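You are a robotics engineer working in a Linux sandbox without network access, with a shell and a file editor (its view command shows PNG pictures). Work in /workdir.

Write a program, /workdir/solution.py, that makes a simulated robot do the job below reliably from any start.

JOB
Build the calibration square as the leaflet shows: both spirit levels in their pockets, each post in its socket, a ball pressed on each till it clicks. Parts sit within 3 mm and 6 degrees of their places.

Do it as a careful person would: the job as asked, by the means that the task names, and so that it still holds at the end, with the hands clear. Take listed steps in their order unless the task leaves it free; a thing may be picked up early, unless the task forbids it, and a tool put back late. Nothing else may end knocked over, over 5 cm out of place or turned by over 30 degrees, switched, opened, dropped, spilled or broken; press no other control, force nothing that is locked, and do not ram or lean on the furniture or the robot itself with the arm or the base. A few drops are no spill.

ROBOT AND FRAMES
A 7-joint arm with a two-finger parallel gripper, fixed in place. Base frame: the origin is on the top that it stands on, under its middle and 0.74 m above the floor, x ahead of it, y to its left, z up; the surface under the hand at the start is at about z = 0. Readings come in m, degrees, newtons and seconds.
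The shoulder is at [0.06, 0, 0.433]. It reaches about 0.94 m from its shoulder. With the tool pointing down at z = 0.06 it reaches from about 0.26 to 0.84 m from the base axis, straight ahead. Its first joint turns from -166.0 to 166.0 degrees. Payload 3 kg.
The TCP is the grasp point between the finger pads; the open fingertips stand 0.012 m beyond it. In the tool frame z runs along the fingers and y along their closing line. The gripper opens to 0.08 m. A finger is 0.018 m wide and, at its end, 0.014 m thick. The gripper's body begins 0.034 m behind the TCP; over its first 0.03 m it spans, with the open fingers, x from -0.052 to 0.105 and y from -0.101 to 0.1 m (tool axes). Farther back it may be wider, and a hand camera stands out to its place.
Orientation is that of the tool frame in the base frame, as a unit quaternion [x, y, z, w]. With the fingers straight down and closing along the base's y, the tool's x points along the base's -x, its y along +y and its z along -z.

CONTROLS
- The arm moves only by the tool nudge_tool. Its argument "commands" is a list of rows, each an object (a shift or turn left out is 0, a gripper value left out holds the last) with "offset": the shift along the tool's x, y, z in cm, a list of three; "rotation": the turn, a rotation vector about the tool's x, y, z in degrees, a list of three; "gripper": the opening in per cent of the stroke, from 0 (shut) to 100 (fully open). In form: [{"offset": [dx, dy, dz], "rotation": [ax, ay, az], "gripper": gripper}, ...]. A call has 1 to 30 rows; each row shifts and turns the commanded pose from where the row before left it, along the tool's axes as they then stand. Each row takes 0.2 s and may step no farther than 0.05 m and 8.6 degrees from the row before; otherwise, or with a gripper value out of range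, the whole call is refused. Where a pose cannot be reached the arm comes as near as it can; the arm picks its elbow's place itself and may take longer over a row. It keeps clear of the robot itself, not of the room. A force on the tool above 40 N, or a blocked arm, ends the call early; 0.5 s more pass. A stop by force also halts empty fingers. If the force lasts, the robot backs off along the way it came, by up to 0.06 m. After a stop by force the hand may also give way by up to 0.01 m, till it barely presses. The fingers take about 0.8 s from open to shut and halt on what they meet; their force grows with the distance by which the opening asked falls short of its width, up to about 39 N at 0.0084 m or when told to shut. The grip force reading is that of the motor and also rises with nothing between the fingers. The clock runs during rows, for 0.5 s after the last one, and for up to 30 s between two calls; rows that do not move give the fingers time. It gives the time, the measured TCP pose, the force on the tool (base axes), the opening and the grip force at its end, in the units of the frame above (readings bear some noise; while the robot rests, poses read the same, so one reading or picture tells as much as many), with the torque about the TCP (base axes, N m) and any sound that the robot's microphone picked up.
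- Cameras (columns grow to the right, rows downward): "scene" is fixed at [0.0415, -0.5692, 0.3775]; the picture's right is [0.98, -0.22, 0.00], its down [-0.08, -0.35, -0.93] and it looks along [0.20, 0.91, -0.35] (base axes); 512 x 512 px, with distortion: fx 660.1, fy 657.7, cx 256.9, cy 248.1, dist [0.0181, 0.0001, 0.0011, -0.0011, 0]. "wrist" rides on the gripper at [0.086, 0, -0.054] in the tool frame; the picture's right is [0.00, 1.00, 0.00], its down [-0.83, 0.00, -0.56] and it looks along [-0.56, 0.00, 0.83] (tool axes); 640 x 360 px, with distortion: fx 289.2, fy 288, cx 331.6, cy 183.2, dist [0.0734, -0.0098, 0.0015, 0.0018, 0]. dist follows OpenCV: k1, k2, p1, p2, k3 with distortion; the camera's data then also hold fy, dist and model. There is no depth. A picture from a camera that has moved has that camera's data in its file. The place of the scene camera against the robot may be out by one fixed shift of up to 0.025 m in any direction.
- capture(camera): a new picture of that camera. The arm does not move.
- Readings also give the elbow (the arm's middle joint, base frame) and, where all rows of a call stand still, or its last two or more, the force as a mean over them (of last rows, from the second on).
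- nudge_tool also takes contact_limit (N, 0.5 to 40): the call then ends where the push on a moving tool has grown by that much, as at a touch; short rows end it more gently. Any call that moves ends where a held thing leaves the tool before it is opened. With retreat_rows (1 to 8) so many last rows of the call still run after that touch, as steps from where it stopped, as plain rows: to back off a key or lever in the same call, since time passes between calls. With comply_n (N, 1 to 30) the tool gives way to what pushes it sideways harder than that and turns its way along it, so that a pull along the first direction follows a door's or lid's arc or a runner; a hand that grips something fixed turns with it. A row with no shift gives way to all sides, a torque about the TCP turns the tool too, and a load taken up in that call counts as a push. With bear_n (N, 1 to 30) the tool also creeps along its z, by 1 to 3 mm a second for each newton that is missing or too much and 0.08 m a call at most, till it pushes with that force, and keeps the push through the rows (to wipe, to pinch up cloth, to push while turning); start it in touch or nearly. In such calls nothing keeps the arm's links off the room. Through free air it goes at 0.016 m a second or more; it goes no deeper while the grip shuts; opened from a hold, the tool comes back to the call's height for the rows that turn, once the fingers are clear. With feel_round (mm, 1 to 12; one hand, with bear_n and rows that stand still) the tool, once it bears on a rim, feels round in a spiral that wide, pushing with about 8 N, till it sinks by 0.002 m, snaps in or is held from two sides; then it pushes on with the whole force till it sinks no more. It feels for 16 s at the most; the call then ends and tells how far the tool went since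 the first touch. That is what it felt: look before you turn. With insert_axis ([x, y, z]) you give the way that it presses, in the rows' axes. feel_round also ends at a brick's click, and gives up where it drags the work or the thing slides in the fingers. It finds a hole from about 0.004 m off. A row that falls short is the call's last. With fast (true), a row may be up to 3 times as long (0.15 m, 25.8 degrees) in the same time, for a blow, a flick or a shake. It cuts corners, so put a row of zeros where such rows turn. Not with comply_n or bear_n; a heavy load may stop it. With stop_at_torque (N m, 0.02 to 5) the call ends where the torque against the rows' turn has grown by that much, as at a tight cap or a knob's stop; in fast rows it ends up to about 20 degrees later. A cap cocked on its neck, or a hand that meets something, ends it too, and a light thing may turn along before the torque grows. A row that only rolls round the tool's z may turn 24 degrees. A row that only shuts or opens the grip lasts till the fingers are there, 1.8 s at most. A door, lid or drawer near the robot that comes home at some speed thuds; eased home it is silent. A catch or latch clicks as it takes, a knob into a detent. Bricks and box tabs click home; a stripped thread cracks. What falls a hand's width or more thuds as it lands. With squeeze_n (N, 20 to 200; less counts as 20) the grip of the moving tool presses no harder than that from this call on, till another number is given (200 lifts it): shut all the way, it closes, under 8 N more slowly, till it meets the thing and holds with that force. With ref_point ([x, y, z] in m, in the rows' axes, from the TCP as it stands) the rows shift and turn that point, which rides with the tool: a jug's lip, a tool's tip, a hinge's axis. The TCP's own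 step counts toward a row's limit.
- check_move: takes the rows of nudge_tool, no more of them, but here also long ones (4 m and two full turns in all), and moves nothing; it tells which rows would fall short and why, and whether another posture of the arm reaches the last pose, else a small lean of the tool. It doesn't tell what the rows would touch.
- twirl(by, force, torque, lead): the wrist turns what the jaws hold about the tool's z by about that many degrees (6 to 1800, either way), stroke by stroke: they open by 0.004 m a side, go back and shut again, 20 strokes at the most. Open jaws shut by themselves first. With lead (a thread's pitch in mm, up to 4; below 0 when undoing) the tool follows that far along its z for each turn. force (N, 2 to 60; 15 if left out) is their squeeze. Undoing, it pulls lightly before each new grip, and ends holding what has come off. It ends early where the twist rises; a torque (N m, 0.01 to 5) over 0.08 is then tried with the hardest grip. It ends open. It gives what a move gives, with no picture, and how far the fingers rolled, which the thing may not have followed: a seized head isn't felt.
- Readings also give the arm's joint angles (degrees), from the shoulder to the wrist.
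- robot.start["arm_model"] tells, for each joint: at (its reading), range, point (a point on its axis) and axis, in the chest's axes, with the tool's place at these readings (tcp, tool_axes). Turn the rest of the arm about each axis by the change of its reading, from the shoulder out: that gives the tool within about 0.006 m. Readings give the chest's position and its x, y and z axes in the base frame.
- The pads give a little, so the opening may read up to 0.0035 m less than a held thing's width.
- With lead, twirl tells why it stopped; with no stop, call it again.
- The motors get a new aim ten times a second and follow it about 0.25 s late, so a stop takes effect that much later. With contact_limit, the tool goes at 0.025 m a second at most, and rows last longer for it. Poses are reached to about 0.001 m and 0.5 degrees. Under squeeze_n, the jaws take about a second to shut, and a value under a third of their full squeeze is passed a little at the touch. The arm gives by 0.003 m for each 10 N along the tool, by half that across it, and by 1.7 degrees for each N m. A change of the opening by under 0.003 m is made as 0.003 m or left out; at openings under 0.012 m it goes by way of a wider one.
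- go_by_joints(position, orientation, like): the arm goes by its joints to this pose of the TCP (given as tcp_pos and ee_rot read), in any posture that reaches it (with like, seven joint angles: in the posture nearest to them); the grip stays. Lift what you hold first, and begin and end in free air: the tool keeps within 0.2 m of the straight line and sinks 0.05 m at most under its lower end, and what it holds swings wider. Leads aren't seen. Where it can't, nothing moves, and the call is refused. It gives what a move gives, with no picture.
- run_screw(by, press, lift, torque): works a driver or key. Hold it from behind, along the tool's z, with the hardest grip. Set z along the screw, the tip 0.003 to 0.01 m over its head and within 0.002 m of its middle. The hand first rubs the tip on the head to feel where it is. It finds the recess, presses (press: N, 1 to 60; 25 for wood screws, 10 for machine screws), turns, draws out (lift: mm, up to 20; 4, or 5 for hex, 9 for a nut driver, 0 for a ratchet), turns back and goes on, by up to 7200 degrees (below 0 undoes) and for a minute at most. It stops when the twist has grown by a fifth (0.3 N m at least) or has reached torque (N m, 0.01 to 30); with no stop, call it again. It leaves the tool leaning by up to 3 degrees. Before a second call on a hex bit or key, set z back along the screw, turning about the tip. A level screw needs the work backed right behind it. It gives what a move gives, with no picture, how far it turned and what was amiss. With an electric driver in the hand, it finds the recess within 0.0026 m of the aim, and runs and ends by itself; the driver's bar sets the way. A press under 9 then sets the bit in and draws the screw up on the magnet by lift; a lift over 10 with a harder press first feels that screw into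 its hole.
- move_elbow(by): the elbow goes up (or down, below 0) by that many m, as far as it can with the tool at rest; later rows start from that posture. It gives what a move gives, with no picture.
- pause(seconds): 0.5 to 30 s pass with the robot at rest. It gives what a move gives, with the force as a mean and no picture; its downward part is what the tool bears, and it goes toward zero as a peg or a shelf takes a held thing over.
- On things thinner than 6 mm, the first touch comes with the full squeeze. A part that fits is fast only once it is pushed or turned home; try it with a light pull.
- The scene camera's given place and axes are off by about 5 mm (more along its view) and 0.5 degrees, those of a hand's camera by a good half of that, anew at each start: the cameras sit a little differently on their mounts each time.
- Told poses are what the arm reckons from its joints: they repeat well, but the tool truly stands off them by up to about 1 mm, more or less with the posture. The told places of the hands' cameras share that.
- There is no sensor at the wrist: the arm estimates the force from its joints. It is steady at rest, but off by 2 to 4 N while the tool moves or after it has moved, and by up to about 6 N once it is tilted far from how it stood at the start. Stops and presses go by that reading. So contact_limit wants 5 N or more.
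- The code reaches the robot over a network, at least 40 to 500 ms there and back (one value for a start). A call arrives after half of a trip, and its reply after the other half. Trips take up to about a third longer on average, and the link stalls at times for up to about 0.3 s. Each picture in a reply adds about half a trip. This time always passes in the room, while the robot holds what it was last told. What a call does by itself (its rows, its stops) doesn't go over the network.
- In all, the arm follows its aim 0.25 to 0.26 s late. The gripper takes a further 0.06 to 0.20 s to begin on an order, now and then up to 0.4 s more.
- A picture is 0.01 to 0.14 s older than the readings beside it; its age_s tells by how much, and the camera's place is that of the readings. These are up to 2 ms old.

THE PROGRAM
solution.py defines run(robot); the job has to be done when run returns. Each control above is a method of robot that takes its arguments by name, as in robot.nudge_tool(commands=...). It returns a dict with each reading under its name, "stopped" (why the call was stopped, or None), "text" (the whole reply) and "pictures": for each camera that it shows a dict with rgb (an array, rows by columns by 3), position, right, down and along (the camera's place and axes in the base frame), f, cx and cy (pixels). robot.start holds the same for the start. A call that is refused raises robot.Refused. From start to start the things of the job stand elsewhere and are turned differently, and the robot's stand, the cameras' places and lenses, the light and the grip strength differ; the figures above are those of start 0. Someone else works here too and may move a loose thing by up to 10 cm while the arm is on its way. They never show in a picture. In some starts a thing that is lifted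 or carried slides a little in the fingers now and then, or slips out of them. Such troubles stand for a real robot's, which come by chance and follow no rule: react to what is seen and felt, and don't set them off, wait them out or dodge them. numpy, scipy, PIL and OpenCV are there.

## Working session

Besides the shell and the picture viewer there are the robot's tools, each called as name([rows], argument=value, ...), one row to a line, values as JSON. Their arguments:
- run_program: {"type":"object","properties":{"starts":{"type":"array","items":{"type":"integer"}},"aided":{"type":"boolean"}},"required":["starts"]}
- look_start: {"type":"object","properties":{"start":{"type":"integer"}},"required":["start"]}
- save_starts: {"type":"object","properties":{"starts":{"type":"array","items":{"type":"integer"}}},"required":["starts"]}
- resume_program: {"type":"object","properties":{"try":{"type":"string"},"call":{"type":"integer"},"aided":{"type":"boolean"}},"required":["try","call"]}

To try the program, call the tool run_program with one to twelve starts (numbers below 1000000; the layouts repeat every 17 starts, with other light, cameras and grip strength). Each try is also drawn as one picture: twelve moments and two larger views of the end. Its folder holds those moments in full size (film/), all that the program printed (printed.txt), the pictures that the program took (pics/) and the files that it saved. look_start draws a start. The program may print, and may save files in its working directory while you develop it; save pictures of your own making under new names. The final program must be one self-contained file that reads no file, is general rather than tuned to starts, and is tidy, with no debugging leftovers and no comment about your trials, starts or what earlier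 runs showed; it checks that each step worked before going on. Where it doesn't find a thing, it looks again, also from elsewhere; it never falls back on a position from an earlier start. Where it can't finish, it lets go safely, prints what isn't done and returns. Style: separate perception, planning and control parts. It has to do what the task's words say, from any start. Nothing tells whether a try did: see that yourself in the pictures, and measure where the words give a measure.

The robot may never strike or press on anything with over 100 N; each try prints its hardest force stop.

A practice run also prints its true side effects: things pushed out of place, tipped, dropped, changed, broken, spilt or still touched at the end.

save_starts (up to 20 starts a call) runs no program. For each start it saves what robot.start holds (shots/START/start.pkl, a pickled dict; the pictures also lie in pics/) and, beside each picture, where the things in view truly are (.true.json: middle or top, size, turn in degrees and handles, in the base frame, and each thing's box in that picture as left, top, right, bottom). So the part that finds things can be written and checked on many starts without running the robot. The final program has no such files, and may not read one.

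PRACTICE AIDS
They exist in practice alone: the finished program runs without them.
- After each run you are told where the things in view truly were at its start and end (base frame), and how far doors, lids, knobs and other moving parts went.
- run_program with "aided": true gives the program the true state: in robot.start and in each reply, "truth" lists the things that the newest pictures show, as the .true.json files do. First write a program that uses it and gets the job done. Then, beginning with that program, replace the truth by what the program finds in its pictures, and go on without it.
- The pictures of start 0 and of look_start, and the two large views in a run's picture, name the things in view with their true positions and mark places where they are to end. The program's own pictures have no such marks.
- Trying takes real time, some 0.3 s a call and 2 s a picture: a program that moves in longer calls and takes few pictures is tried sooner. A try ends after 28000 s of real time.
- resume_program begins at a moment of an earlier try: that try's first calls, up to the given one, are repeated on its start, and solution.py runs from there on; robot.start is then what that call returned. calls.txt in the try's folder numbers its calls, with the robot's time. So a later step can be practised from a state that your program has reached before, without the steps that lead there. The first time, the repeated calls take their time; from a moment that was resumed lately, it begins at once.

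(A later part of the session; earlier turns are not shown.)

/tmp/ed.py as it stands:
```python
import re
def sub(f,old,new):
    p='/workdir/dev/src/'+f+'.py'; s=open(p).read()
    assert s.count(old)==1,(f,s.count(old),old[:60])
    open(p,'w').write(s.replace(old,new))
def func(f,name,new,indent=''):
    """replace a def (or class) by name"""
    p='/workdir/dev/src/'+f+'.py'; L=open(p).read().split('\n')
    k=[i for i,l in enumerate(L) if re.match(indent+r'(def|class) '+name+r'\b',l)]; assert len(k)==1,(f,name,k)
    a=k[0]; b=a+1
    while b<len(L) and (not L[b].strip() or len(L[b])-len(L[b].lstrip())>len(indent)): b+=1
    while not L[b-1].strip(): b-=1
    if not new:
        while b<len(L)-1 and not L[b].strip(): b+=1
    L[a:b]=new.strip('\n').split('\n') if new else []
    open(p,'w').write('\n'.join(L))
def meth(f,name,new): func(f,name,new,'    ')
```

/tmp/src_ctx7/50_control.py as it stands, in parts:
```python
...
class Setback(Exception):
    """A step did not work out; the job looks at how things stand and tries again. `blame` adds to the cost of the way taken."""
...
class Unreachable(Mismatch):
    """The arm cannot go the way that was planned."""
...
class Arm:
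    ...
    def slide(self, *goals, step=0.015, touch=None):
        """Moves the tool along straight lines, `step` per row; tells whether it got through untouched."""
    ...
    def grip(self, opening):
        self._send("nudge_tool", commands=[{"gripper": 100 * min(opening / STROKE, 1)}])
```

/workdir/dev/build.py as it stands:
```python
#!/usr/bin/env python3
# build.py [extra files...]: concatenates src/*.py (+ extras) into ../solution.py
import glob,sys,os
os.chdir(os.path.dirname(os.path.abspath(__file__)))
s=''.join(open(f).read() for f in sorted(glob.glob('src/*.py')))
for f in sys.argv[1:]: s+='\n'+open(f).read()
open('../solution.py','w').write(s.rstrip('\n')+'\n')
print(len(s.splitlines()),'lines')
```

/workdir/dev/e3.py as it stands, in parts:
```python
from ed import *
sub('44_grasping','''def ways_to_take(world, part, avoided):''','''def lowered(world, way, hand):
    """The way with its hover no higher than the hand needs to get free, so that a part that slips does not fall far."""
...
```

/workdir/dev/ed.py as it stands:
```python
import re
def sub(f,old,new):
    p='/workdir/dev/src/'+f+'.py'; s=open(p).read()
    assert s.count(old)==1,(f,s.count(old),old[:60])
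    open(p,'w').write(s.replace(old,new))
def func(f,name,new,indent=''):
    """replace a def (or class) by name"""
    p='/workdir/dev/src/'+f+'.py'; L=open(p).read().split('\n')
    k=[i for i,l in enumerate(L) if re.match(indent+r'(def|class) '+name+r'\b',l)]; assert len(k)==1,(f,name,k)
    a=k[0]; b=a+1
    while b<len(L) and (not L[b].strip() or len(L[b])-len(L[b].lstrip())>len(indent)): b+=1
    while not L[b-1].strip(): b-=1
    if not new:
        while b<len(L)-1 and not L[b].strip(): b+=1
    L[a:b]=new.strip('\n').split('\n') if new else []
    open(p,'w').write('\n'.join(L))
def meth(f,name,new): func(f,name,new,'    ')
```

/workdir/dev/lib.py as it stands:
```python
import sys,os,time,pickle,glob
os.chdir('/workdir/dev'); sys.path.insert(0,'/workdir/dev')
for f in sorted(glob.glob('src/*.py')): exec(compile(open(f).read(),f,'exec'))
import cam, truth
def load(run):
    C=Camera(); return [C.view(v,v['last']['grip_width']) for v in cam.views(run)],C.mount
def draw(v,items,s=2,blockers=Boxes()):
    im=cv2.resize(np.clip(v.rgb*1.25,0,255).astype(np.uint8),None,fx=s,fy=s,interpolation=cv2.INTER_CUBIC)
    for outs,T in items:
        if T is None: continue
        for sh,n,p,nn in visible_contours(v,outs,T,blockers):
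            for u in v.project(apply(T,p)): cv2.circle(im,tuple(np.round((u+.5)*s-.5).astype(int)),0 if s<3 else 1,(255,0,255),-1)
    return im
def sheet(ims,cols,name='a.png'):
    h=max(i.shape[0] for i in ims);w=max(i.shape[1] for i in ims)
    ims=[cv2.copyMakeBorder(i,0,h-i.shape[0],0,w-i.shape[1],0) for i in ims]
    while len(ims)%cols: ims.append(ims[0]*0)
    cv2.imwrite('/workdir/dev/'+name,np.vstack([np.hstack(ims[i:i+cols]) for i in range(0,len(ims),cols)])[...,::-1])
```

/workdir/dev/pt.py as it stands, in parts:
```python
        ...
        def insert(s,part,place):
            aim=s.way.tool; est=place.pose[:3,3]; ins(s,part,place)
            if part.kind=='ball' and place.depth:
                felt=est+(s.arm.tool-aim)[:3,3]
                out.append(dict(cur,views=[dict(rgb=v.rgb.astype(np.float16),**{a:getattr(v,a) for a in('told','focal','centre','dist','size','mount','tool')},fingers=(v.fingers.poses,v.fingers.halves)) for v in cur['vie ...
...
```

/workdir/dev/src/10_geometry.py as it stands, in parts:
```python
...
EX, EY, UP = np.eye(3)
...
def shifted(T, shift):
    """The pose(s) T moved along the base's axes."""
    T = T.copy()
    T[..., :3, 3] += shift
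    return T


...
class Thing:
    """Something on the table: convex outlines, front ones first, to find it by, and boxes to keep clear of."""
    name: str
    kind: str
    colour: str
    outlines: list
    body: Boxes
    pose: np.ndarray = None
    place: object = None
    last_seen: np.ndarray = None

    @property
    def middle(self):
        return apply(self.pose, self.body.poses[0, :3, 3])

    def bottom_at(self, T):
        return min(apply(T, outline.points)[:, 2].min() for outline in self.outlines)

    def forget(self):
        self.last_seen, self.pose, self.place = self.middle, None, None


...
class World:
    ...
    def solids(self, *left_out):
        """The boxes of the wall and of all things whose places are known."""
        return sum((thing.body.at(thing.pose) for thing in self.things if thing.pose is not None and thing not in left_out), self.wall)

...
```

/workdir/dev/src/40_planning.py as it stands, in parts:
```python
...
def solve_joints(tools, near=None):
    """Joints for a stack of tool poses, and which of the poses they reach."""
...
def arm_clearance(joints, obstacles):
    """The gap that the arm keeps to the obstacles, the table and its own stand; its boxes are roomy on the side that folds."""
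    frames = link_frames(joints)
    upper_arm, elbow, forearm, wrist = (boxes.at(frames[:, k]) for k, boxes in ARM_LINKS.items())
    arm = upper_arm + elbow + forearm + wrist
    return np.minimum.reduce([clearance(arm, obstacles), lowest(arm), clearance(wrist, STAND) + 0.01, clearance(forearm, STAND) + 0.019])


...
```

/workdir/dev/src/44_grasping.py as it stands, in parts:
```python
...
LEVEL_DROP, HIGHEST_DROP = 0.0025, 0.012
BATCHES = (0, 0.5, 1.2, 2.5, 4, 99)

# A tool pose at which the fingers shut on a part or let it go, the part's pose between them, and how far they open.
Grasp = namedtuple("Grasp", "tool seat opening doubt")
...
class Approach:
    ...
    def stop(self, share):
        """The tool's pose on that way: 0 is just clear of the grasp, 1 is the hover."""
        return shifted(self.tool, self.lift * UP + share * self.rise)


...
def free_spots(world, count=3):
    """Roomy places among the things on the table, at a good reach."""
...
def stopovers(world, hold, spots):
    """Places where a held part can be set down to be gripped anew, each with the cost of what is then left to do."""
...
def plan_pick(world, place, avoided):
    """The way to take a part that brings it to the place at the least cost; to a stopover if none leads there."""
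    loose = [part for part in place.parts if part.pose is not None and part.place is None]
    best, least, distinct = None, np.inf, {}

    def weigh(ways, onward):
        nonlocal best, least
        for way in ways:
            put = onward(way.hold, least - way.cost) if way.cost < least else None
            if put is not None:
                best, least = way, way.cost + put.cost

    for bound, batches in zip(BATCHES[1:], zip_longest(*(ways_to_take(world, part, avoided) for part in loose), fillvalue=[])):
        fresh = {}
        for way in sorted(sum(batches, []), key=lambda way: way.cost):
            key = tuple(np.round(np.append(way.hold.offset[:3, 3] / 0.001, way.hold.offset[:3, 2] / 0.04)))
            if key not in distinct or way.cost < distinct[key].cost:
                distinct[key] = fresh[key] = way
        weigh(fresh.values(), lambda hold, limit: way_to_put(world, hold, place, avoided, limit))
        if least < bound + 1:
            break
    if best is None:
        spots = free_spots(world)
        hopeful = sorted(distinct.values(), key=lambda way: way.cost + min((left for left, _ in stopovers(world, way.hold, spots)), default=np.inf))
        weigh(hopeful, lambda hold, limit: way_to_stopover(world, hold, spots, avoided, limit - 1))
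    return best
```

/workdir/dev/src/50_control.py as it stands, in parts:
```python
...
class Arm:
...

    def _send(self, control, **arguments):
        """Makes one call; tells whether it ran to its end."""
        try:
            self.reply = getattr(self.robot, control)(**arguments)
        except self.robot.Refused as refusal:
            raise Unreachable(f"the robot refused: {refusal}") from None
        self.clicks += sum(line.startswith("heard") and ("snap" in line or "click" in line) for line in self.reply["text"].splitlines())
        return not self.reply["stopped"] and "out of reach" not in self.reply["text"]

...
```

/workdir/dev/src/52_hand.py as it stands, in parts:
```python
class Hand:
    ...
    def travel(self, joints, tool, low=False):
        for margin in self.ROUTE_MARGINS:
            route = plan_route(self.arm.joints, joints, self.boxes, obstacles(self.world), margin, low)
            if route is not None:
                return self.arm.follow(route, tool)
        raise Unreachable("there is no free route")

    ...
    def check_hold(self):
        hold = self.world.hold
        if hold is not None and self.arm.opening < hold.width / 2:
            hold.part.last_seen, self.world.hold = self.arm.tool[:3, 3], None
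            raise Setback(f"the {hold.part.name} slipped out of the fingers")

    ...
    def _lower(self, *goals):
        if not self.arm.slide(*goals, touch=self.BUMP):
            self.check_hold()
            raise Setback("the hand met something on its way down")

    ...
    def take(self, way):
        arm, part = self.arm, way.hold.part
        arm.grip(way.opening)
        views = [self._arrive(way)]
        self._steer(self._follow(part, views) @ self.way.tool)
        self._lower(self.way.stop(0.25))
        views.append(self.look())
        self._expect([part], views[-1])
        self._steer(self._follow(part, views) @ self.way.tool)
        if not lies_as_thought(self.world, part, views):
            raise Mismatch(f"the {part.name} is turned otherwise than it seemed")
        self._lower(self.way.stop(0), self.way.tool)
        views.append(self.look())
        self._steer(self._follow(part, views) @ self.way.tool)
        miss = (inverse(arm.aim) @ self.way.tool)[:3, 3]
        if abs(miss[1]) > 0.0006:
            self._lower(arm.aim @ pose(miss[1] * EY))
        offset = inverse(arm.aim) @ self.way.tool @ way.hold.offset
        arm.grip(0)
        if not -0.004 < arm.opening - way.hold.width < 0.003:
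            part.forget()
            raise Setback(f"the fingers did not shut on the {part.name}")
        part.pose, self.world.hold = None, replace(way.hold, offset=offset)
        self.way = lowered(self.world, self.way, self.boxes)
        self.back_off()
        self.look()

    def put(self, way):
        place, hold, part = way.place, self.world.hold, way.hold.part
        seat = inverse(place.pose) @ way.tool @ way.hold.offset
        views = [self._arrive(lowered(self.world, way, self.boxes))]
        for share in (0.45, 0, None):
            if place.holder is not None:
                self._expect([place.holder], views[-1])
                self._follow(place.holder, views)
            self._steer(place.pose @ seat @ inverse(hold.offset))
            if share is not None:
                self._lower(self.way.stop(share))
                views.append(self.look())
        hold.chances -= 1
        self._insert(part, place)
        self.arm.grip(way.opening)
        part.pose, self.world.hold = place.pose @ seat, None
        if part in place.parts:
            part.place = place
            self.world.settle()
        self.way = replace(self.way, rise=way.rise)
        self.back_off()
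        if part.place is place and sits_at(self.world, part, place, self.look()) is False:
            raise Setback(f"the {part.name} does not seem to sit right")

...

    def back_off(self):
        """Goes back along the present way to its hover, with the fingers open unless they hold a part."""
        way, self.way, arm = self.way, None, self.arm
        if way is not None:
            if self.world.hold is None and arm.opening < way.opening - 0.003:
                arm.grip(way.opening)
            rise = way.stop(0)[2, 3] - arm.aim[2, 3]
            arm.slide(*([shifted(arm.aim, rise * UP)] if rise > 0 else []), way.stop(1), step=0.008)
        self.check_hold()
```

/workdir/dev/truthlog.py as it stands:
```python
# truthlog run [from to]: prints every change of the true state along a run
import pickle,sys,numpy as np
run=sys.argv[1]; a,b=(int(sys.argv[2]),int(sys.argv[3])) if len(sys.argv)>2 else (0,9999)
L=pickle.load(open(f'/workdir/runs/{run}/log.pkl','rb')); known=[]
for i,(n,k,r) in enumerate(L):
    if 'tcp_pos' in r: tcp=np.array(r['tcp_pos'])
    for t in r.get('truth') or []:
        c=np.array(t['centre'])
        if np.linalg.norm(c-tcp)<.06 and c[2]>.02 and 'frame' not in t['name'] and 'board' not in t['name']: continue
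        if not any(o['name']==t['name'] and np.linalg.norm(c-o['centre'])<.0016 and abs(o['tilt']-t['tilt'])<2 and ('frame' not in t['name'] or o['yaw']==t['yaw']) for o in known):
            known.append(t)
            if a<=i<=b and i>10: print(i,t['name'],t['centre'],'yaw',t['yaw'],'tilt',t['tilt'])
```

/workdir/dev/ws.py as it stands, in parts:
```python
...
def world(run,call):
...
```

```bash
cd /workdir/dev; cat > /tmp/e4.py <<'EOF'
import sys; sys.path.insert(0,'/workdir/dev')
from ed import *
sub('44_grasping','''    if best is None:
        spots = free_spots(world)
        hopeful = sorted(distinct.values(), key=lambda way: way.cost + min((left for left, _ in stopovers(world, way.hold, spots)), default=np.inf))
''','''    if best is None or best.cost > AWKWARD:
        spots, least = free_spots(world), np.inf
        easier = [way for way in distinct.values() if best is None or way.cost < best.cost - AWKWARD / 1.5]
        hopeful = sorted(easier, key=lambda way: way.cost + min((left for left, _ in stopovers(world, way.hold, spots)), default=np.inf))
''')
sub('44_grasping','to a stopover if none leads there.','to a stopover if none leads there with ease.')
sub('44_grasping','BATCHES = (0, 0.5, 1.2, 2.5, 4, 99)\n','BATCHES = (0, 0.5, 1.2, 2.5, 4, 99)\nAWKWARD = 7.5\n')
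EOF
python /tmp/e4.py; for f in p1 sp sl sl2 lp lp2 lp3 lr tw trap s1 s2; do echo "== $f: $(head -3 $f.py | cut -c1-150 | tr '\n' '|')"; done
```

```text
== p1: # single-view support and fill of true and absent levels and posts|from ds import *|def job(run):|
== sp: import pickle,sys,numpy as np|L=pickle.load(open('/workdir/runs/021_start40/log.pkl','rb'))|R=[(n,k,r) for n,k,r in L if 'clock' in r and 'tcp_pos' in r]|
== sl: # every loss of a held part: the calls round it, and where the part ended|import pickle,sys,numpy as np,glob,re|np.set_printoptions(precision=3,suppress=True,linewidth=170)|
== sl2: # where dropped parts ended|import pickle,sys,numpy as np|np.set_printoptions(precision=3,suppress=True,linewidth=170)|
== lp: # planner loop for lying posts|from tw import *|def job(i):|
== lp2: # why can a lying post not be taken?|from tw import *|def cases(i,reps=1,seed=0):|
== lp3: # planner loop for dropped parts of any kind|from tw import *|def drop(W,p,pl,home,rng):|
== lr: from tw import *|def job(i):|    W=true_world(i); W.wall=Boxes() if W.leaflet.pose is None else wall_behind(W.leaflet.pose); o=[]|
== tw: from lib import *|def true_world(i):|    W=World(); lv=list(W.levels); bl=list(W.balls)|
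== trap: from tw import *|def job(i):|    rng=np.random.default_rng(i); W=true_world(i); o=[]|
== s1: # sits_at for levels: views of seated and badly seated levels|from ds import *|from st import state|
== s2: from lib import *|np.set_printoptions(precision=1,suppress=True,linewidth=170)|def items(run):|
```

```bash
cd /workdir/dev; cat tw.py lp3.py | cut -c1-260
```

```text
from lib import *
def true_world(i):
    W=World(); lv=list(W.levels); bl=list(W.balls)
    for t in truth.layout(i):
        c=np.array(t['centre']); a=np.radians(t['yaw']); n=t['name']; T=flat_pose(c[0],c[1],0,a)
        if 'frame' in n: W.frame.pose=T@pose((-.11,-.0675,0))
        elif n=='leaflet': W.leaflet.pose=T@pose((0,-.0955,0))
        elif n=='ball board': W.ball_board.pose=T
        elif n=='post board': W.post_board.pose=T
        elif 'level' in n: lv.pop().pose=shifted(T,.0075*UP)
        elif 'ball' in n: bl.pop().pose=pose((c[0],c[1],c[2]+.0005),UP*a)@pose(turn=np.radians(t['tilt'])*EY)
        elif 'post' in n: W.posts[n.split()[0]].pose=pose((c[0],c[1],.02))
    return W
def desc(w): return 'c%.1f t%d o%d r%d'%(w.cost,round(np.degrees(np.arcsin(w.tool[2,0]))),w.opening*1e3,np.degrees(np.arccos(min(1,w.rise[2]/HOVER))))
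def job(i):
    W=true_world(i); o=['%d missing %s'%(i,[t.name for t in W.missing])]; t0=time.time()
    for pl in W.places:
        if pl.holder in W.parts and pl.holder.place is None: continue
        for k in range(4):
            t=time.time(); w=plan_pick(W,pl,[])
            if w is None: o.append('%s: NONE %s'%(pl.name[4:],[p.pose[:3,3].round(3) for p in pl.parts if p.place is None and p.pose is not None])); break
            p=w.hold.part; p.pose=None
            u=way_to_put(W,w.hold,pl,[]) or way_to_stopover(W,w.hold,free_spots(W),[])
            p.pose=u.tool@w.hold.offset
            if w.cost+u.cost>3.5 or u.place is not pl: o.append('%s: %s | %s %s (%.0fs)'%(pl.name[4:],desc(w),desc(u),'' if u.place is pl else 'STAGE lean %.0f'%np.degrees(lean_of(p.pose)),time.time()-t))
            if u.place is pl: p.place=pl; p.pose=pl.pose; break
            p.pose[2,3]-=.001
    return '\n   '.join(o)+'  total %.0fs'%(time.time()-t0)
if __name__=='__main__':
    from multiprocessing import Pool
    for o in Pool(2).imap(job,[int(a) for a in sys.argv[1:]] or range(17)): print(o)
# planner loop for dropped parts of any kind
from tw import *
def drop(W,p,pl,home,rng):
    while True:
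        s=rng.choice([0,1,rng.random()]); c=(home*s+pl.pose[:3,3]*(1-s))*(1,1,0)+np.append(rng.normal(0,.05,2),0); a=rng.uniform(0,7)
        if p.kind=='post': p.pose=pose_along(c+.006*UP,(np.cos(a),np.sin(a),0))
        elif p.kind=='level': p.pose=flat_pose(*c[:2],.0075,a)@pose(turn=rng.integers(4)*np.pi/2*EX)
        else: p.pose=flat_pose(*c[:2],.0095,a)@pose(turn=np.radians(rng.uniform(64,180))*EY)
        if clearance(p.body.at(p.pose[None]),W.solids(p)+STAND)[0]>.001 and .25<np.hypot(c[0]-.06,c[1])<.85: return
def rest(p):
    T=p.pose; c=T[:3,3]*(1,1,0)
    if p.kind=='post': return pose_along(c+.006*UP,T[:3,2]*(1,1,0))
    if p.kind=='level': return flat_pose(*c[:2],.0075,yaw_of(T))@pose(turn=np.round(np.arctan2(T[2,1],T[2,2])/(np.pi/2))*np.pi/2*EX)
    l=lean_of(T); l=0 if l<np.radians(25) else max(l,np.radians(70)); return flat_pose(*c[:2],.01,np.arctan2(T[1,2],T[0,2]))@pose(turn=l*EY)
def job(i):
    rng=np.random.default_rng(i+SEED); o=[]; W=true_world(i)
    if W.leaflet.pose is not None: W.wall=wall_behind(W.leaflet.pose)
    for pl in W.places:
        p=next((q for q in pl.parts if q.place is None and q.pose is not None),None)
        if p is None or not pl.ready: continue
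        if p.kind in KINDS:
            drop(W,p,pl,p.pose[:3,3].copy(),rng); parts=pl.parts; pl.parts=[p]
            t=time.time(); line='%d %s at %s lean %d:'%(i,p.name,p.pose[:2,3].round(2),np.degrees(lean_of(p.pose)))
            for k in range(6):
                w=plan_pick(W,pl,[])
                if w is None: line+=' NONE %s'%{t.name[:6]:int(1e3*clearance(p.body.at(p.pose[None]),t.body.at(t.pose))[0]) for t in W.things if t is not p and t.pose is not None and clearance(p.body.at(p.pose[None]),t.body.at(t.pose))[0]<.03}; break
                p.pose=None
                u=way_to_put(W,w.hold,pl,[]) or way_to_stopover(W,w.hold,free_spots(W),[])
                p.pose=u.tool@w.hold.offset
                line+=' [%s > %s %s]'%(' '.join(desc(w).split()[:3]),' '.join(desc(u).split()[:2]),'HOME' if u.place is pl else 'lean %d z %.0f'%(np.degrees(lean_of(p.pose)),p.bottom_at(p.pose)*1e3) if u.place.holder is None else 'hole')
                if u.place is pl: break
                if u.place.holder is None: p.pose=rest(p)
            o.append('%d|'%k+line+' %.0fs'%(time.time()-t)); pl.parts=parts
        p.place=pl; p.pose=pl.pose
    return '\n'.join(o)
KINDS=sys.argv[1].split(','); SEED=int(sys.argv[2])
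if __name__=='__main__':
    from multiprocessing import Pool
    for o in Pool(2).imap(job,[int(a) for a in sys.argv[3:]] or range(17)): print(o,flush=True)
```

```bash
cd /workdir/dev; export OMP_NUM_THREADS=1; sed -i 's/    W=true_world(i); o=\[.%d missing/    W=true_world(i); W.wall=Boxes() if W.leaflet.pose is None else wall_behind(W.leaflet.pose); o=['"'"'%d missing/' tw.py; time python tw.py | cut -c1-150
```

```text
0 missing ['leaflet', 'ball board']
   level in the long arm: c1.8 t25 o48 r24 | c1.7 t25 o47 r24  (2s)
   level in the short arm: c6.2 t36 o29 r36 | c3.1 t36 o22 r35  (1s)  total 13s
1 missing ['ball board']  total 14s
2 missing []  total 16s
3 missing ['post board']
   level in the long arm: c4.0 t20 o48 r20 | c1.6 t20 o47 r20  (14s)
   red post: c5.3 t25 o20 r30 | c0.5 t25 o19 r24  (1s)  total 27s
4 missing ['post board']
   yellow post: c3.3 t20 o20 r20 | c0.3 t20 o19 r19  (1s)  total 13s
5 missing ['post board']
   ball on the blue post: c3.5 t-15 o27 r15 | c41.6 t-30 o26 r30 STAGE lean 106 (8s)
   ball on the blue post: c0.6 t-8 o27 r8 | c29.6 t20 o26 r19 STAGE lean 79 (21s)
   ball on the blue post: c1.9 t-30 o27 r30 | c2.7 t47 o26 r47 STAGE lean 2 (15s)  total 56s
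6 missing ['leaflet', 'ball board']
   level in the short arm: c2.3 t25 o23 r30 | c1.7 t25 o22 r24  (4s)  total 15s
7 missing []
   yellow post: c4.0 t20 o20 r20 | c0.3 t20 o19 r19  (1s)  total 12s
8 missing []
   yellow post: c3.1 t30 o20 r30 | c0.8 t30 o19 r30  (1s)  total 11s
9 missing ['leaflet', 'ball board']  total 12s
10 missing []
   yellow post: c4.2 t-20 o20 r20 | c0.6 t-20 o19 r20  (1s)  total 13s
11 missing []  total 11s
12 missing []  total 14s
13 missing ['leaflet', 'post board', 'ball board']  total 11s
14 missing []
   level in the short arm: c2.5 t-20 o48 r20 | c1.8 t-20 o47 r19  (1s)  total 14s
15 missing []
   level in the short arm: c3.6 t-8 o48 r8 | c1.7 t-8 o47 r30  (5s)
   red post: c2.8 t15 o20 r15 | c0.7 t15 o19 r30  (2s)  total 18s
16 missing []  total 12s
real	2m25.793s
user	4m35.824s
sys	0m4.092s
```

```bash
cd /workdir/dev; cat > /tmp/e5.py <<'EOF'
import sys; sys.path.insert(0,'/workdir/dev')
from ed import *
sub('50_control','''    def _send(self''','''    @property
    def hampered(self):
        """Whether the last move ended early because of the arm itself, not of a touch of the hand."""
        return "out of reach" in self.reply["text"] or "arm was blocked" in self.reply["text"]

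    def _send(self''')
sub('50_control','''return not self.reply["stopped"] and "out of reach" not in self.reply["text"]''','''return not self.reply["stopped"] and not self.hampered''')
sub('52_hand','''            raise Setback("the hand met something on its way down")''','''            raise Unreachable("the arm cannot go down here") if self.arm.hampered else Setback("the hand met something on its way down")''')
sub('52_hand','replace(self.way, rise=way.rise)','replace(self.way, rise=way.rise, joints=way.joints)')
meth('52_hand','back_off','''    def back_off(self):
        """Goes back along the present way to its hover, with the fingers open unless they hold a part."""
        way, self.way, arm = self.way, None, self.arm
        if way is not None:
            if self.world.hold is None and arm.opening < way.opening - 0.003:
                arm.grip(way.opening)
            clear = shifted(arm.aim, max(0.0, way.stop(0)[2, 3] - arm.aim[2, 3]) * UP)
            elbow_has_room = arm_clearance(solve_joints(way.stop(1)[None], arm.joints)[0], self.world.solids())[0] > 0.004
            arm.slide(clear, way.stop(1) if elbow_has_room else clear, step=0.008)
            if not elbow_has_room:
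                self.travel(way.joints, way.stop(1))
        self.check_hold()
''')
EOF
python /tmp/e5.py; python build.py logwrap.py; export OMP_NUM_THREADS=1; grep -h "leant\|Traceback" ../runs/024_start5[4-8]/printed.txt; grep "SETBACK\|forget\|plan_pick ball\|put done ball" ../runs/024_start56/trace.txt | cut -c1-170 | tail -22
```

```text
2282 lines
 237 plan_pick ball c0.0 at [ 0.131 -0.371  0.014] yaw -120 tilt 0 open 27 rise 0 -> None (3s)
 273 put done ball c0.0 at [ 0.611 -0.28   0.075] yaw -82 tilt 0 open 26 rise 0 -> the ball on the red post 
 273 plan_pick ball c0.2 at [ 0.097 -0.27   0.015] yaw 105 tilt 8 open 27 rise 8 -> None 
 310 put done ball c0.1 at [ 0.583 -0.064  0.096] yaw 97 tilt 8 open 26 rise 8 -> the ball on the green post 
 310 plan_pick ball c0.2 at [ 0.18  -0.237  0.016] yaw 120 tilt 15 open 27 rise 15 -> None 
 347 put done ball c0.2 at [ 0.602 -0.186  0.117] yaw -172 tilt 15 open 26 rise 15 -> the ball on the yellow post 
 347 plan_pick ball c6.0 at [ 0.362 -0.369  0.017] yaw 96 tilt -20 open 27 rise 20 -> None (2s)
 355 take SETBACK the ball is turned otherwise than it seemed
 356 plan_pick ball c6.3 at [ 0.361 -0.366  0.018] yaw 99 tilt -25 open 27 rise 25 -> None (7s)
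 362 take SETBACK the ball is turned otherwise than it seemed
 363 plan_pick ball c3.3 at [ 0.361 -0.369  0.017] yaw 88 tilt -15 open 27 rise 15 -> None (3s)
 389 put done ball c29.2 at [ 0.472 -0.1    0.018] yaw -150 tilt 15 open 26 rise 15 -> a free spot on the table 
 397 plan_pick ball c1.9 at [ 0.472 -0.101  0.018] yaw -126 tilt -30 open 27 rise 30 -> None (17s)
 435 put done ball c5.1 at [ 0.416 -0.194  0.02 ] yaw -120 tilt 47 open 26 rise 47 -> a free spot on the table 
 443 plan_pick ball c0.0 at [ 0.413 -0.199  0.016] yaw 90 tilt 0 open 27 rise 0 -> None 
 474 put done ball c0.0 at [ 0.479 -0.297  0.137] yaw 97 tilt 0 open 26 rise 0 -> the ball on the blue post 
```

run_program(starts=[35,42,5,59,60,61,62,63], aided=true)

```text
start 35: the program ran to its end; ended at 562 s after 346 calls; force stops 0; side effects: none; picture: runs/025_start35/film.png
truly, at the start (base frame, m): calibration frame middle [0.414, 0.106, 0.016], turned -104.0 degrees; spirit level middle [0.377, 0.28, 0.008], turned -3.0 degrees; spirit level middle [0.617, 0.376, 0.008], turned -102.0 degrees; red post middle [0.314, 0.332, 0.032], turned 2.0 degrees; yellow post middle [0.214, 0.329, 0.052], turned 2.0 degrees; green post middle [0.364, 0.334, 0.042], turned 2.0 degrees; blue post middle [0.264, 0.331, 0.062], turned 2.0 degrees; marker ball middle [0.766, 0.309, 0.022], turned -54.0 degrees; marker ball middle [0.799, 0.18, 0.01], turned 27.0 degrees; marker ball middle [0.542, 0.325, 0.01], turned 81.0 degrees; marker ball middle [0.618, 0.134, 0.01], turned -172.0 degrees; post board middle [0.289, 0.332, 0.01], turned 2.0 degrees; leaflet middle [0.413, 0.532, 0.133], turned 3.0 degrees; ball board middle [0.679, 0.313, 0.009], turned 2.0 degrees
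truly, at the end (base frame, m): calibration frame middle [0.414, 0.106, 0.016], turned -104.0 degrees; spirit level middle [0.44, 0.213, 0.026], turned -14.0 degrees; spirit level middle [0.337, 0.075, 0.026], turned -104.0 degrees; red post middle [0.374, 0.229, 0.044], turned 80.0 degrees; yellow post middle [0.352, 0.137, 0.064], turned -10.0 degrees; green post middle [0.322, 0.015, 0.054], turned -11.0 degrees; blue post middle [0.505, 0.197, 0.074], turned -58.0 degrees; marker ball middle [0.505, 0.197, 0.132], turned 97.0 degrees; marker ball middle [0.374, 0.229, 0.072], turned -91.0 degrees; marker ball middle [0.352, 0.137, 0.112], turned 38.0 degrees; marker ball middle [0.322, 0.015, 0.092], turned 159.0 degrees; post board middle [0.288, 0.332, 0.01], turned 2.0 degrees
real 629 s cpu 61 s calls 347

start 42: the program ran to its end; ended at 488 s after 359 calls; force stops 0; side effects: none; picture: runs/025_start42/film.png
truly, at the start (base frame, m): calibration frame middle [0.473, -0.202, 0.016], turned 101.0 degrees; spirit level middle [0.774, -0.258, 0.008], turned -10.0 degrees; spirit level middle [0.824, -0.342, 0.008], turned 156.0 degrees; red post middle [0.246, -0.21, 0.032], turned -22.0 degrees; yellow post middle [0.153, -0.173, 0.052], turned -22.0 degrees; green post middle [0.292, -0.228, 0.042], turned -22.0 degrees; blue post middle [0.199, -0.191, 0.062], turned -22.0 degrees; marker ball middle [0.827, -0.275, 0.01], turned -106.0 degrees; marker ball middle [0.822, -0.162, 0.01], turned -101.0 degrees; marker ball middle [0.702, -0.051, 0.01], turned 124.0 degrees; marker ball middle [0.707, -0.094, 0.022], turned -121.0 degrees; post board middle [0.223, -0.2, 0.01], turned -22.0 degrees
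truly, at the end (base frame, m): calibration frame middle [0.473, -0.202, 0.016], turned 101.0 degrees; spirit level middle [0.53, -0.142, 0.026], turned 101.0 degrees; spirit level middle [0.494, -0.31, 0.026], turned 11.0 degrees; red post middle [0.561, -0.297, 0.044], turned 4.0 degrees; yellow post middle [0.542, -0.204, 0.064], turned 80.0 degrees; green post middle [0.517, -0.081, 0.054], turned -175.0 degrees; blue post middle [0.428, -0.323, 0.074], turned 3.0 degrees; marker ball middle [0.428, -0.323, 0.132], turned -8.0 degrees; marker ball middle [0.517, -0.081, 0.092], turned 106.0 degrees; marker ball middle [0.561, -0.297, 0.072], turned -45.0 degrees; marker ball middle [0.542, -0.204, 0.112], turned -80.0 degrees; leaflet middle [0.453, 0.154, 0.133], turned -3.0 degrees; post board middle [0.223, -0.2, 0.01], turned -22.0 degrees; ball board middle [0.76, -0.1, 0.009], turned 0.0 degrees
real 585 s cpu 53 s calls 360

start 5: the program ran to its end; ended at 714 s after 435 calls; force stops 0; side effects: none; picture: runs/025_start5/film.png
truly, at the start (base frame, m): calibration frame middle [0.532, -0.18, 0.016], turned 98.0 degrees; spirit level middle [0.233, -0.23, 0.008], turned 38.0 degrees; spirit level middle [0.242, -0.117, 0.008], turned -135.0 degrees; red post middle [0.774, -0.187, 0.032], turned -155.0 degrees; yellow post middle [0.865, -0.145, 0.052], turned -155.0 degrees; green post middle [0.729, -0.208, 0.042], turned -155.0 degrees; blue post middle [0.82, -0.166, 0.062], turned -155.0 degrees; marker ball middle [0.103, -0.27, 0.01], turned 119.0 degrees; marker ball middle [0.183, -0.237, 0.01], turned -121.0 degrees; marker ball middle [0.363, -0.375, 0.009], turned -140.0 degrees; marker ball middle [0.133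, -0.371, 0.01], turned -12.0 degrees; leaflet middle [0.52, -0.486, 0.133], turned 179.0 degrees; ball board middle [0.283, -0.324, 0.009], turned -175.0 degrees
truly, at the end (base frame, m): calibration frame middle [0.532, -0.18, 0.016], turned 98.0 degrees; spirit level middle [0.592, -0.124, 0.026], turned -82.0 degrees; spirit level middle [0.546, -0.289, 0.026], turned -172.0 degrees; red post middle [0.613, -0.28, 0.044], turned -56.0 degrees; yellow post middle [0.601, -0.186, 0.064], turned -11.0 degrees; green post middle [0.584, -0.062, 0.054], turned 18.0 degrees; blue post middle [0.48, -0.299, 0.074], turned 2.0 degrees; marker ball middle [0.584, -0.062, 0.092], turned 110.0 degrees; marker ball middle [0.601, -0.186, 0.112], turned -52.0 degrees; marker ball middle [0.48, -0.299, 0.132], turned -48.0 degrees; marker ball middle [0.613, -0.28, 0.072], turned 25.0 degrees; leaflet middle [0.52, -0.486, 0.133], turned 179.0 degrees; post board middle [0.797, -0.177, 0.01], turned -154.0 degrees
real 800 s cpu 84 s calls 436

start 59: the program ran to its end; ended at 749 s after 505 calls; force stops 0; side effects: none; picture: runs/025_start59/film.png
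truly, at the start (base frame, m): calibration frame middle [0.473, -0.202, 0.016], turned 101.0 degrees; spirit level middle [0.774, -0.258, 0.008], turned -10.0 degrees; spirit level middle [0.824, -0.342, 0.008], turned 156.0 degrees; red post middle [0.246, -0.21, 0.032], turned -22.0 degrees; yellow post middle [0.153, -0.173, 0.052], turned -22.0 degrees; green post middle [0.292, -0.228, 0.042], turned -22.0 degrees; blue post middle [0.199, -0.191, 0.062], turned -22.0 degrees; marker ball middle [0.827, -0.275, 0.01], turned -106.0 degrees; marker ball middle [0.822, -0.162, 0.01], turned -101.0 degrees; marker ball middle [0.702, -0.051, 0.01], turned 124.0 degrees; marker ball middle [0.707, -0.094, 0.022], turned -121.0 degrees; leaflet middle [0.453, 0.154, 0.133], turned -3.0 degrees; post board middle [0.223, -0.2, 0.01], turned -22.0 degrees; ball board middle [0.76, -0.1, 0.009], turned 0.0 degrees
truly, at the end (base frame, m): calibration frame middle [0.473, -0.202, 0.016], turned 101.0 degrees; spirit level middle [0.53, -0.141, 0.026], turned 100.0 degrees; spirit level middle [0.493, -0.31, 0.026], turned 11.0 degrees; red post middle [0.561, -0.297, 0.044], turned -180.0 degrees; yellow post middle [0.542, -0.204, 0.064], turned 80.0 degrees; green post middle [0.518, -0.081, 0.054], turned -176.0 degrees; blue post middle [0.428, -0.323, 0.074], turned -24.0 degrees; marker ball middle [0.428, -0.323, 0.132], turned 2.0 degrees; marker ball middle [0.518, -0.081, 0.092], turned 106.0 degrees; marker ball middle [0.561, -0.297, 0.072], turned -48.0 degrees; marker ball middle [0.542, -0.204, 0.112], turned 174.0 degrees; post board middle [0.223, -0.2, 0.01], turned -21.0 degrees
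At the red post: the arm stopped on its way: the held thing left the tool; the commanded pose is now the measured one.
Backing off: the red post slipped out of the fingers.
At the blue post: the blue post slipped out of the fingers.
At the blue post: the blue post does not seem to sit right.
At the ball on the blue post: the blue post is no longer where it was.
real 841 s cpu 75 s calls 506

start 60: the program ran to its end; ended at 534 s after 361 calls; force stops 0; side effects: none; picture: runs/025_start60/film.png
truly, at the start (base frame, m): calibration frame middle [0.479, 0.268, 0.016], turned 115.0 degrees; spirit level middle [0.432, -0.149, 0.008], turned 67.0 degrees; spirit level middle [0.371, 0.112, 0.008], turned 48.0 degrees; red post middle [0.642, 0.417, 0.032], turned -167.0 degrees; yellow post middle [0.739, 0.439, 0.052], turned -167.0 degrees; green post middle [0.593, 0.406, 0.042], turned -167.0 degrees; blue post middle [0.691, 0.428, 0.062], turned -167.0 degrees; marker ball middle [0.255, -0.084, 0.01], turned 5.0 degrees; marker ball middle [0.582, 0.063, 0.01], turned 117.0 degrees; marker ball middle [0.276, -0.035, 0.01], turned -66.0 degrees; marker ball middle [0.395, 0.025, 0.01], turned 147.0 degrees; ball board middle [0.382, -0.042, 0.009], turned -135.0 degrees; leaflet middle [0.716, 0.012, 0.133], turned -135.0 degrees
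truly, at the end (base frame, m): calibration frame middle [0.479, 0.268, 0.016], turned 115.0 degrees; spirit level middle [0.525, 0.169, 0.026], turned -155.0 degrees; spirit level middle [0.52, 0.34, 0.026], turned -65.0 degrees; red post middle [0.587, 0.197, 0.044], turned -8.0 degrees; yellow post middle [0.546, 0.284, 0.064], turned 10.0 degrees; green post middle [0.493, 0.396, 0.054], turned 38.0 degrees; blue post middle [0.464, 0.14, 0.074], turned 36.0 degrees; marker ball middle [0.464, 0.14, 0.132], turned 76.0 degrees; marker ball middle [0.493, 0.396, 0.092], turned -84.0 degrees; marker ball middle [0.546, 0.284, 0.112], turned -30.0 degrees; marker ball middle [0.587, 0.197, 0.072], turned 127.0 degrees; post board middle [0.666, 0.422, 0.01], turned -167.0 degrees; leaflet middle [0.716, 0.012, 0.133], turned -135.0 degrees
At the blue post: the blue post slipped out of the fingers.
real 622 s cpu 56 s calls 362

start 61: the program ran to its end; ended at 536 s after 337 calls; force stops 0; side effects: none; picture: runs/025_start61/film.png
truly, at the start (base frame, m): calibration frame middle [0.588, 0.111, 0.016], turned -92.0 degrees; spirit level middle [0.289, -0.074, 0.008], turned -76.0 degrees; spirit level middle [0.233, 0.196, 0.008], turned 19.0 degrees; red post middle [0.8, 0.128, 0.032], turned 175.0 degrees; yellow post middle [0.899, 0.12, 0.052], turned 175.0 degrees; green post middle [0.75, 0.132, 0.042], turned 175.0 degrees; blue post middle [0.85, 0.124, 0.062], turned 175.0 degrees; marker ball middle [0.372, 0.008, 0.01], turned 151.0 degrees; marker ball middle [0.41, -0.047, 0.01], turned -23.0 degrees; marker ball middle [0.214, 0.067, 0.01], turned 126.0 degrees; marker ball middle [0.349, 0.092, 0.01], turned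 58.0 degrees; leaflet middle [0.567, -0.26, 0.133], turned -177.0 degrees; post board middle [0.825, 0.126, 0.01], turned 175.0 degrees; ball board middle [0.24, 0.0, 0.009], turned 180.0 degrees
truly, at the end (base frame, m): calibration frame middle [0.588, 0.111, 0.016], turned -92.0 degrees; spirit level middle [0.593, 0.221, 0.026], turned -2.0 degrees; spirit level middle [0.519, 0.065, 0.026], turned -92.0 degrees; red post middle [0.525, 0.223, 0.044], turned 67.0 degrees; yellow post middle [0.521, 0.129, 0.064], turned -2.0 degrees; green post middle [0.516, 0.004, 0.054], turned 23.0 degrees; blue post middle [0.66, 0.218, 0.074], turned 7.0 degrees; marker ball middle [0.525, 0.223, 0.072], turned -120.0 degrees; marker ball middle [0.516, 0.004, 0.092], turned -145.0 degrees; marker ball middle [0.66, 0.218, 0.132], turned 109.0 degrees; marker ball middle [0.521, 0.129, 0.112], turned 41.0 degrees; leaflet middle [0.567, -0.26, 0.133], turned -177.0 degrees; ball board middle [0.24, 0.0, 0.009], turned 180.0 degrees
real 625 s cpu 61 s calls 338

start 62: the program ran to its end; ended at 491 s after 358 calls; force stops 0; side effects: none; picture: runs/025_start62/film.png
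truly, at the start (base frame, m): calibration frame middle [0.394, 0.061, 0.016], turned -165.0 degrees; spirit level middle [0.709, 0.282, 0.008], turned -115.0 degrees; spirit level middle [0.605, 0.083, 0.008], turned 90.0 degrees; red post middle [0.167, 0.262, 0.032], turned -14.0 degrees; yellow post middle [0.07, 0.285, 0.052], turned -14.0 degrees; green post middle [0.216, 0.25, 0.042], turned -14.0 degrees; blue post middle [0.119, 0.273, 0.062], turned -14.0 degrees; marker ball middle [0.798, 0.12, 0.01], turned 48.0 degrees; marker ball middle [0.627, 0.421, 0.022], turned 63.0 degrees; marker ball middle [0.639, 0.166, 0.01], turned 75.0 degrees; marker ball middle [0.688, 0.352, 0.01], turned 172.0 degrees; leaflet middle [0.354, 0.516, 0.133], turned 13.0 degrees; ball board middle [0.702, 0.435, 0.009], turned -2.0 degrees
truly, at the end (base frame, m): calibration frame middle [0.394, 0.061, 0.016], turned -165.0 degrees; spirit level middle [0.33, 0.115, 0.026], turned -165.0 degrees; spirit level middle [0.5, 0.088, 0.026], turned 105.0 degrees; red post middle [0.483, 0.154, 0.044], turned -18.0 degrees; yellow post middle [0.391, 0.13, 0.064], turned -119.0 degrees; green post middle [0.271, 0.099, 0.054], turned -45.0 degrees; blue post middle [0.517, 0.023, 0.074], turned -88.0 degrees; marker ball middle [0.271, 0.099, 0.092], turned -101.0 degrees; marker ball middle [0.517, 0.023, 0.132], turned -42.0 degrees; marker ball middle [0.483, 0.154, 0.072], turned 165.0 degrees; marker ball middle [0.391, 0.13, 0.112], turned 67.0 degrees
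real 603 s cpu 57 s calls 359

start 63: the program ran to its end; ended at 480 s after 370 calls; force stops 0; side effects: none; picture: runs/025_start63/film.png
truly, at the start (base frame, m): calibration frame middle [0.388, 0.15, 0.016], turned -20.0 degrees; spirit level middle [0.391, 0.354, 0.008], turned 22.0 degrees; spirit level middle [0.452, 0.309, 0.008], turned -11.0 degrees; red post middle [0.196, 0.382, 0.032], turned 3.0 degrees; yellow post middle [0.096, 0.376, 0.052], turned 3.0 degrees; green post middle [0.246, 0.385, 0.042], turned 3.0 degrees; blue post middle [0.146, 0.379, 0.062], turned 3.0 degrees; marker ball middle [0.728, 0.39, 0.01], turned -168.0 degrees; marker ball middle [0.635, 0.128, 0.01], turned 148.0 degrees; marker ball middle [0.519, 0.335, 0.01], turned 94.0 degrees; marker ball middle [0.661, 0.362, 0.01], turned 77.0 degrees; leaflet middle [0.339, 0.556, 0.133], turned -6.0 degrees; ball board middle [0.66, 0.3, 0.009], turned 0.0 degrees; post board middle [0.171, 0.381, 0.01], turned 3.0 degrees
truly, at the end (base frame, m): calibration frame middle [0.388, 0.15, 0.016], turned -20.0 degrees; spirit level middle [0.285, 0.188, 0.026], turned -110.0 degrees; spirit level middle [0.41, 0.07, 0.026], turned 160.0 degrees; red post middle [0.261, 0.124, 0.044], turned -16.0 degrees; yellow post middle [0.351, 0.092, 0.064], turned -138.0 degrees; green post middle [0.468, 0.049, 0.054], turned -46.0 degrees; blue post middle [0.308, 0.251, 0.074], turned -47.0 degrees; marker ball middle [0.308, 0.251, 0.132], turned 51.0 degrees; marker ball middle [0.261, 0.124, 0.072], turned 157.0 degrees; marker ball middle [0.351, 0.092, 0.112], turned 44.0 degrees; marker ball middle [0.468, 0.049, 0.092], turned 72.0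 degrees
At the level in the short arm: the spirit level is no longer where it was.
real 568 s cpu 62 s calls 371
```

```bash
cd /workdir/dev; export OMP_NUM_THREADS=1; awk '$1>=200' ../runs/025_start59/trace.txt | grep -v "track frame\|ball n" | cut -c1-150 | head -48; python truthlog.py 025_start59 200 470 | grep "blue" | cut -c1-120 | head -40
```

```text
 207 fit_hold sup 0.99 seen 0.47 d [-0.1 -0.1 -0.2] turn [ 0.2 -0.2  0. ] 
 210 fit_hold sup 0.95 seen 0.47 d [ 0.   0.  -0.1] turn [-0.  0. -0.] 
 212 fit_hold sup 0.94 seen 0.48 d [ 0.   0.1 -0.1] turn [-0.  0. -0.] 
 213 _insert off [ 0.8 -1.1  2.8] F [-0.9  0.3  0.5] 
 216 put SETBACK the blue post does not seem to sit right
 224 update_world 4 views missing [] 
 224 plan_pick green post c0.1 at [ 0.292 -0.228  0.056] yaw 135 tilt 8 open 20 rise 8 -> None 
 228 track green post n1 sup 0.98 seen 1.00 d [ 0.1  0.1 -0. ] turn [-0.   0.2 -0. ] 
 230 track green post n2 sup 0.95 seen 1.00 d [ 0.  -0.2 -0.7] turn [-0.1  0.1 -0. ] 
 232 track green post n3 sup 0.97 seen 0.90 d [ 0.  -0.2  0.1] turn [-0.2 -0.2 -0. ] 
 235 fit_hold sup 1.00 seen 0.36 d [-0.1  0.4 -0.1] turn [ 0.5 -0.1  0. ] 
 235 take done width 12.0 
 243 fit_hold sup 0.90 seen 0.36 d [0. 0. 0.] turn [-0.1 -0.  -0.1] 
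 246 fit_hold sup 0.87 seen 0.37 d [0. 0. 0.] turn [-0.  0. -0.] 
 248 fit_hold sup 0.93 seen 0.36 d [ 0. -0.  0.] turn [ 0.1  0.2 -0. ] 
 251 feel_round stopped in row 5: it sank and bears again, or is held from two sides; the commanded pose i 
 251 _insert off [-0.9 -0.7 -0.8] F [-0.87  0.39  3.18] 
 254 put done green post c0.1 at [ 0.518 -0.08   0.067] yaw -18 tilt 8 open 19 rise 8 -> the green post 
 254 plan_pick ball c0.1 at [ 0.705 -0.049  0.015] yaw -90 tilt 8 open 27 rise 8 -> None (2s)
 266 fit_hold sup 0.94 seen 0.69 d [-0.1 -0.  -0.1] turn [-0.1 -0.5  0. ] 
 266 take done width 17.6 
 276 fit_hold sup 0.95 seen 0.67 d [ 0.8 -0.   1.4] turn [ 0.  -0.6  0. ] 
 277 track red post n1 sup 0.93 seen 1.00 d [-0.4 -0.2 -0.1] turn [ 0.1 -0.   0. ] 
 279 fit_hold sup 0.92 seen 0.67 d [ 0.7 -0.   1.5] turn [ 0.  -0.6 -0. ] 
 279 track red post n2 sup 0.92 seen 1.00 d [ 0.1 -0.  -0.3] turn [ 0.1  0.  -0. ] 
 281 fit_hold sup 0.90 seen 0.66 d [-0.2 -0.   0.2] turn [ 0.  -0.5  0. ] 
 281 track red post n3 sup 0.95 seen 0.91 d [ 0.  -0.1 -0.2] turn [ 0.  -0.1  0. ] 
 296 _insert off [ 0.5 -0.9  2.8] F [-2.3  0.4 15. ] 
 299 put done ball c0.1 at [ 0.561 -0.297  0.077] yaw 101 tilt 8 open 26 rise 8 -> the ball on the red post 
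 299 plan_pick ball c0.3 at [ 0.824 -0.16   0.015] yaw -15 tilt 8 open 27 rise 8 -> None 
 311 fit_hold sup 0.97 seen 0.69 d [ 0.1 -0.3  0.1] turn [ 0.1 -0.6  0. ] 
 311 take done width 17.6 
 323 fit_hold sup 0.97 seen 0.69 d [ 0.  0. -0.] turn [-0.1 -0.6 -0. ] 
 324 track green post n1 sup 0.97 seen 1.00 d [-0.1 -0.3 -0.2] turn [-0.   0.1  0. ] 
 326 fit_hold sup 0.96 seen 0.68 d [ 0. -0. -0.] turn [-0.1 -0.5 -0. ] 
 326 track green post n2 sup 0.95 seen 1.00 d [ 0.   0.2 -0.3] turn [0.1 0.  0. ] 
 328 fit_hold sup 0.96 seen 0.68 d [ 0. -0. -0.] turn [-0.  -0.4 -0. ] 
 328 track green post n3 sup 0.97 seen 0.93 d [ 0.1 -0.  -0.3] turn [0.1 0.  0. ] 
 334 _insert off [ 2.7 -1.   0.8] F [-2.   1.6 23.1] 
 337 put done ball c0.1 at [ 0.52  -0.08   0.098] yaw -169 tilt 8 open 26 rise 8 -> the ball on the green post 
 337 plan_pick ball c0.9 at [ 0.708 -0.094  0.026] yaw 165 tilt 0 open 27 rise 0 -> None 
 348 fit_hold sup 1.00 seen 0.67 d [-0.1  0.  -0.1] turn [ 0.  -0.5  0. ] 
 348 take done width 17.2 
 356 fit_hold sup 0.94 seen 0.67 d [ 0.  -0.   0.1] turn [ 0.1 -0.5  0. ] 
 357 track yellow post n1 sup 0.94 seen 1.00 d [-0.5 -0.2 -0.4] turn [-0.  -0.2 -0. ] 
 359 fit_hold sup 0.95 seen 0.67 d [-0. -0. -0.] turn [-0.1 -0.5  0. ] 
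 359 track yellow post n2 sup 0.94 seen 1.00 d [-0.   0.1 -0.3] turn [-0.  -0.3 -0. ] 
 361 fit_hold sup 0.99 seen 0.67 d [-0. -0. -0.] turn [ 0.1 -0.5  0. ] 
215 blue post [0.461, -0.415, 0.006] yaw -115.0 tilt 90
462 blue post [0.428, -0.323, 0.074] yaw -23.0 tilt 0
```

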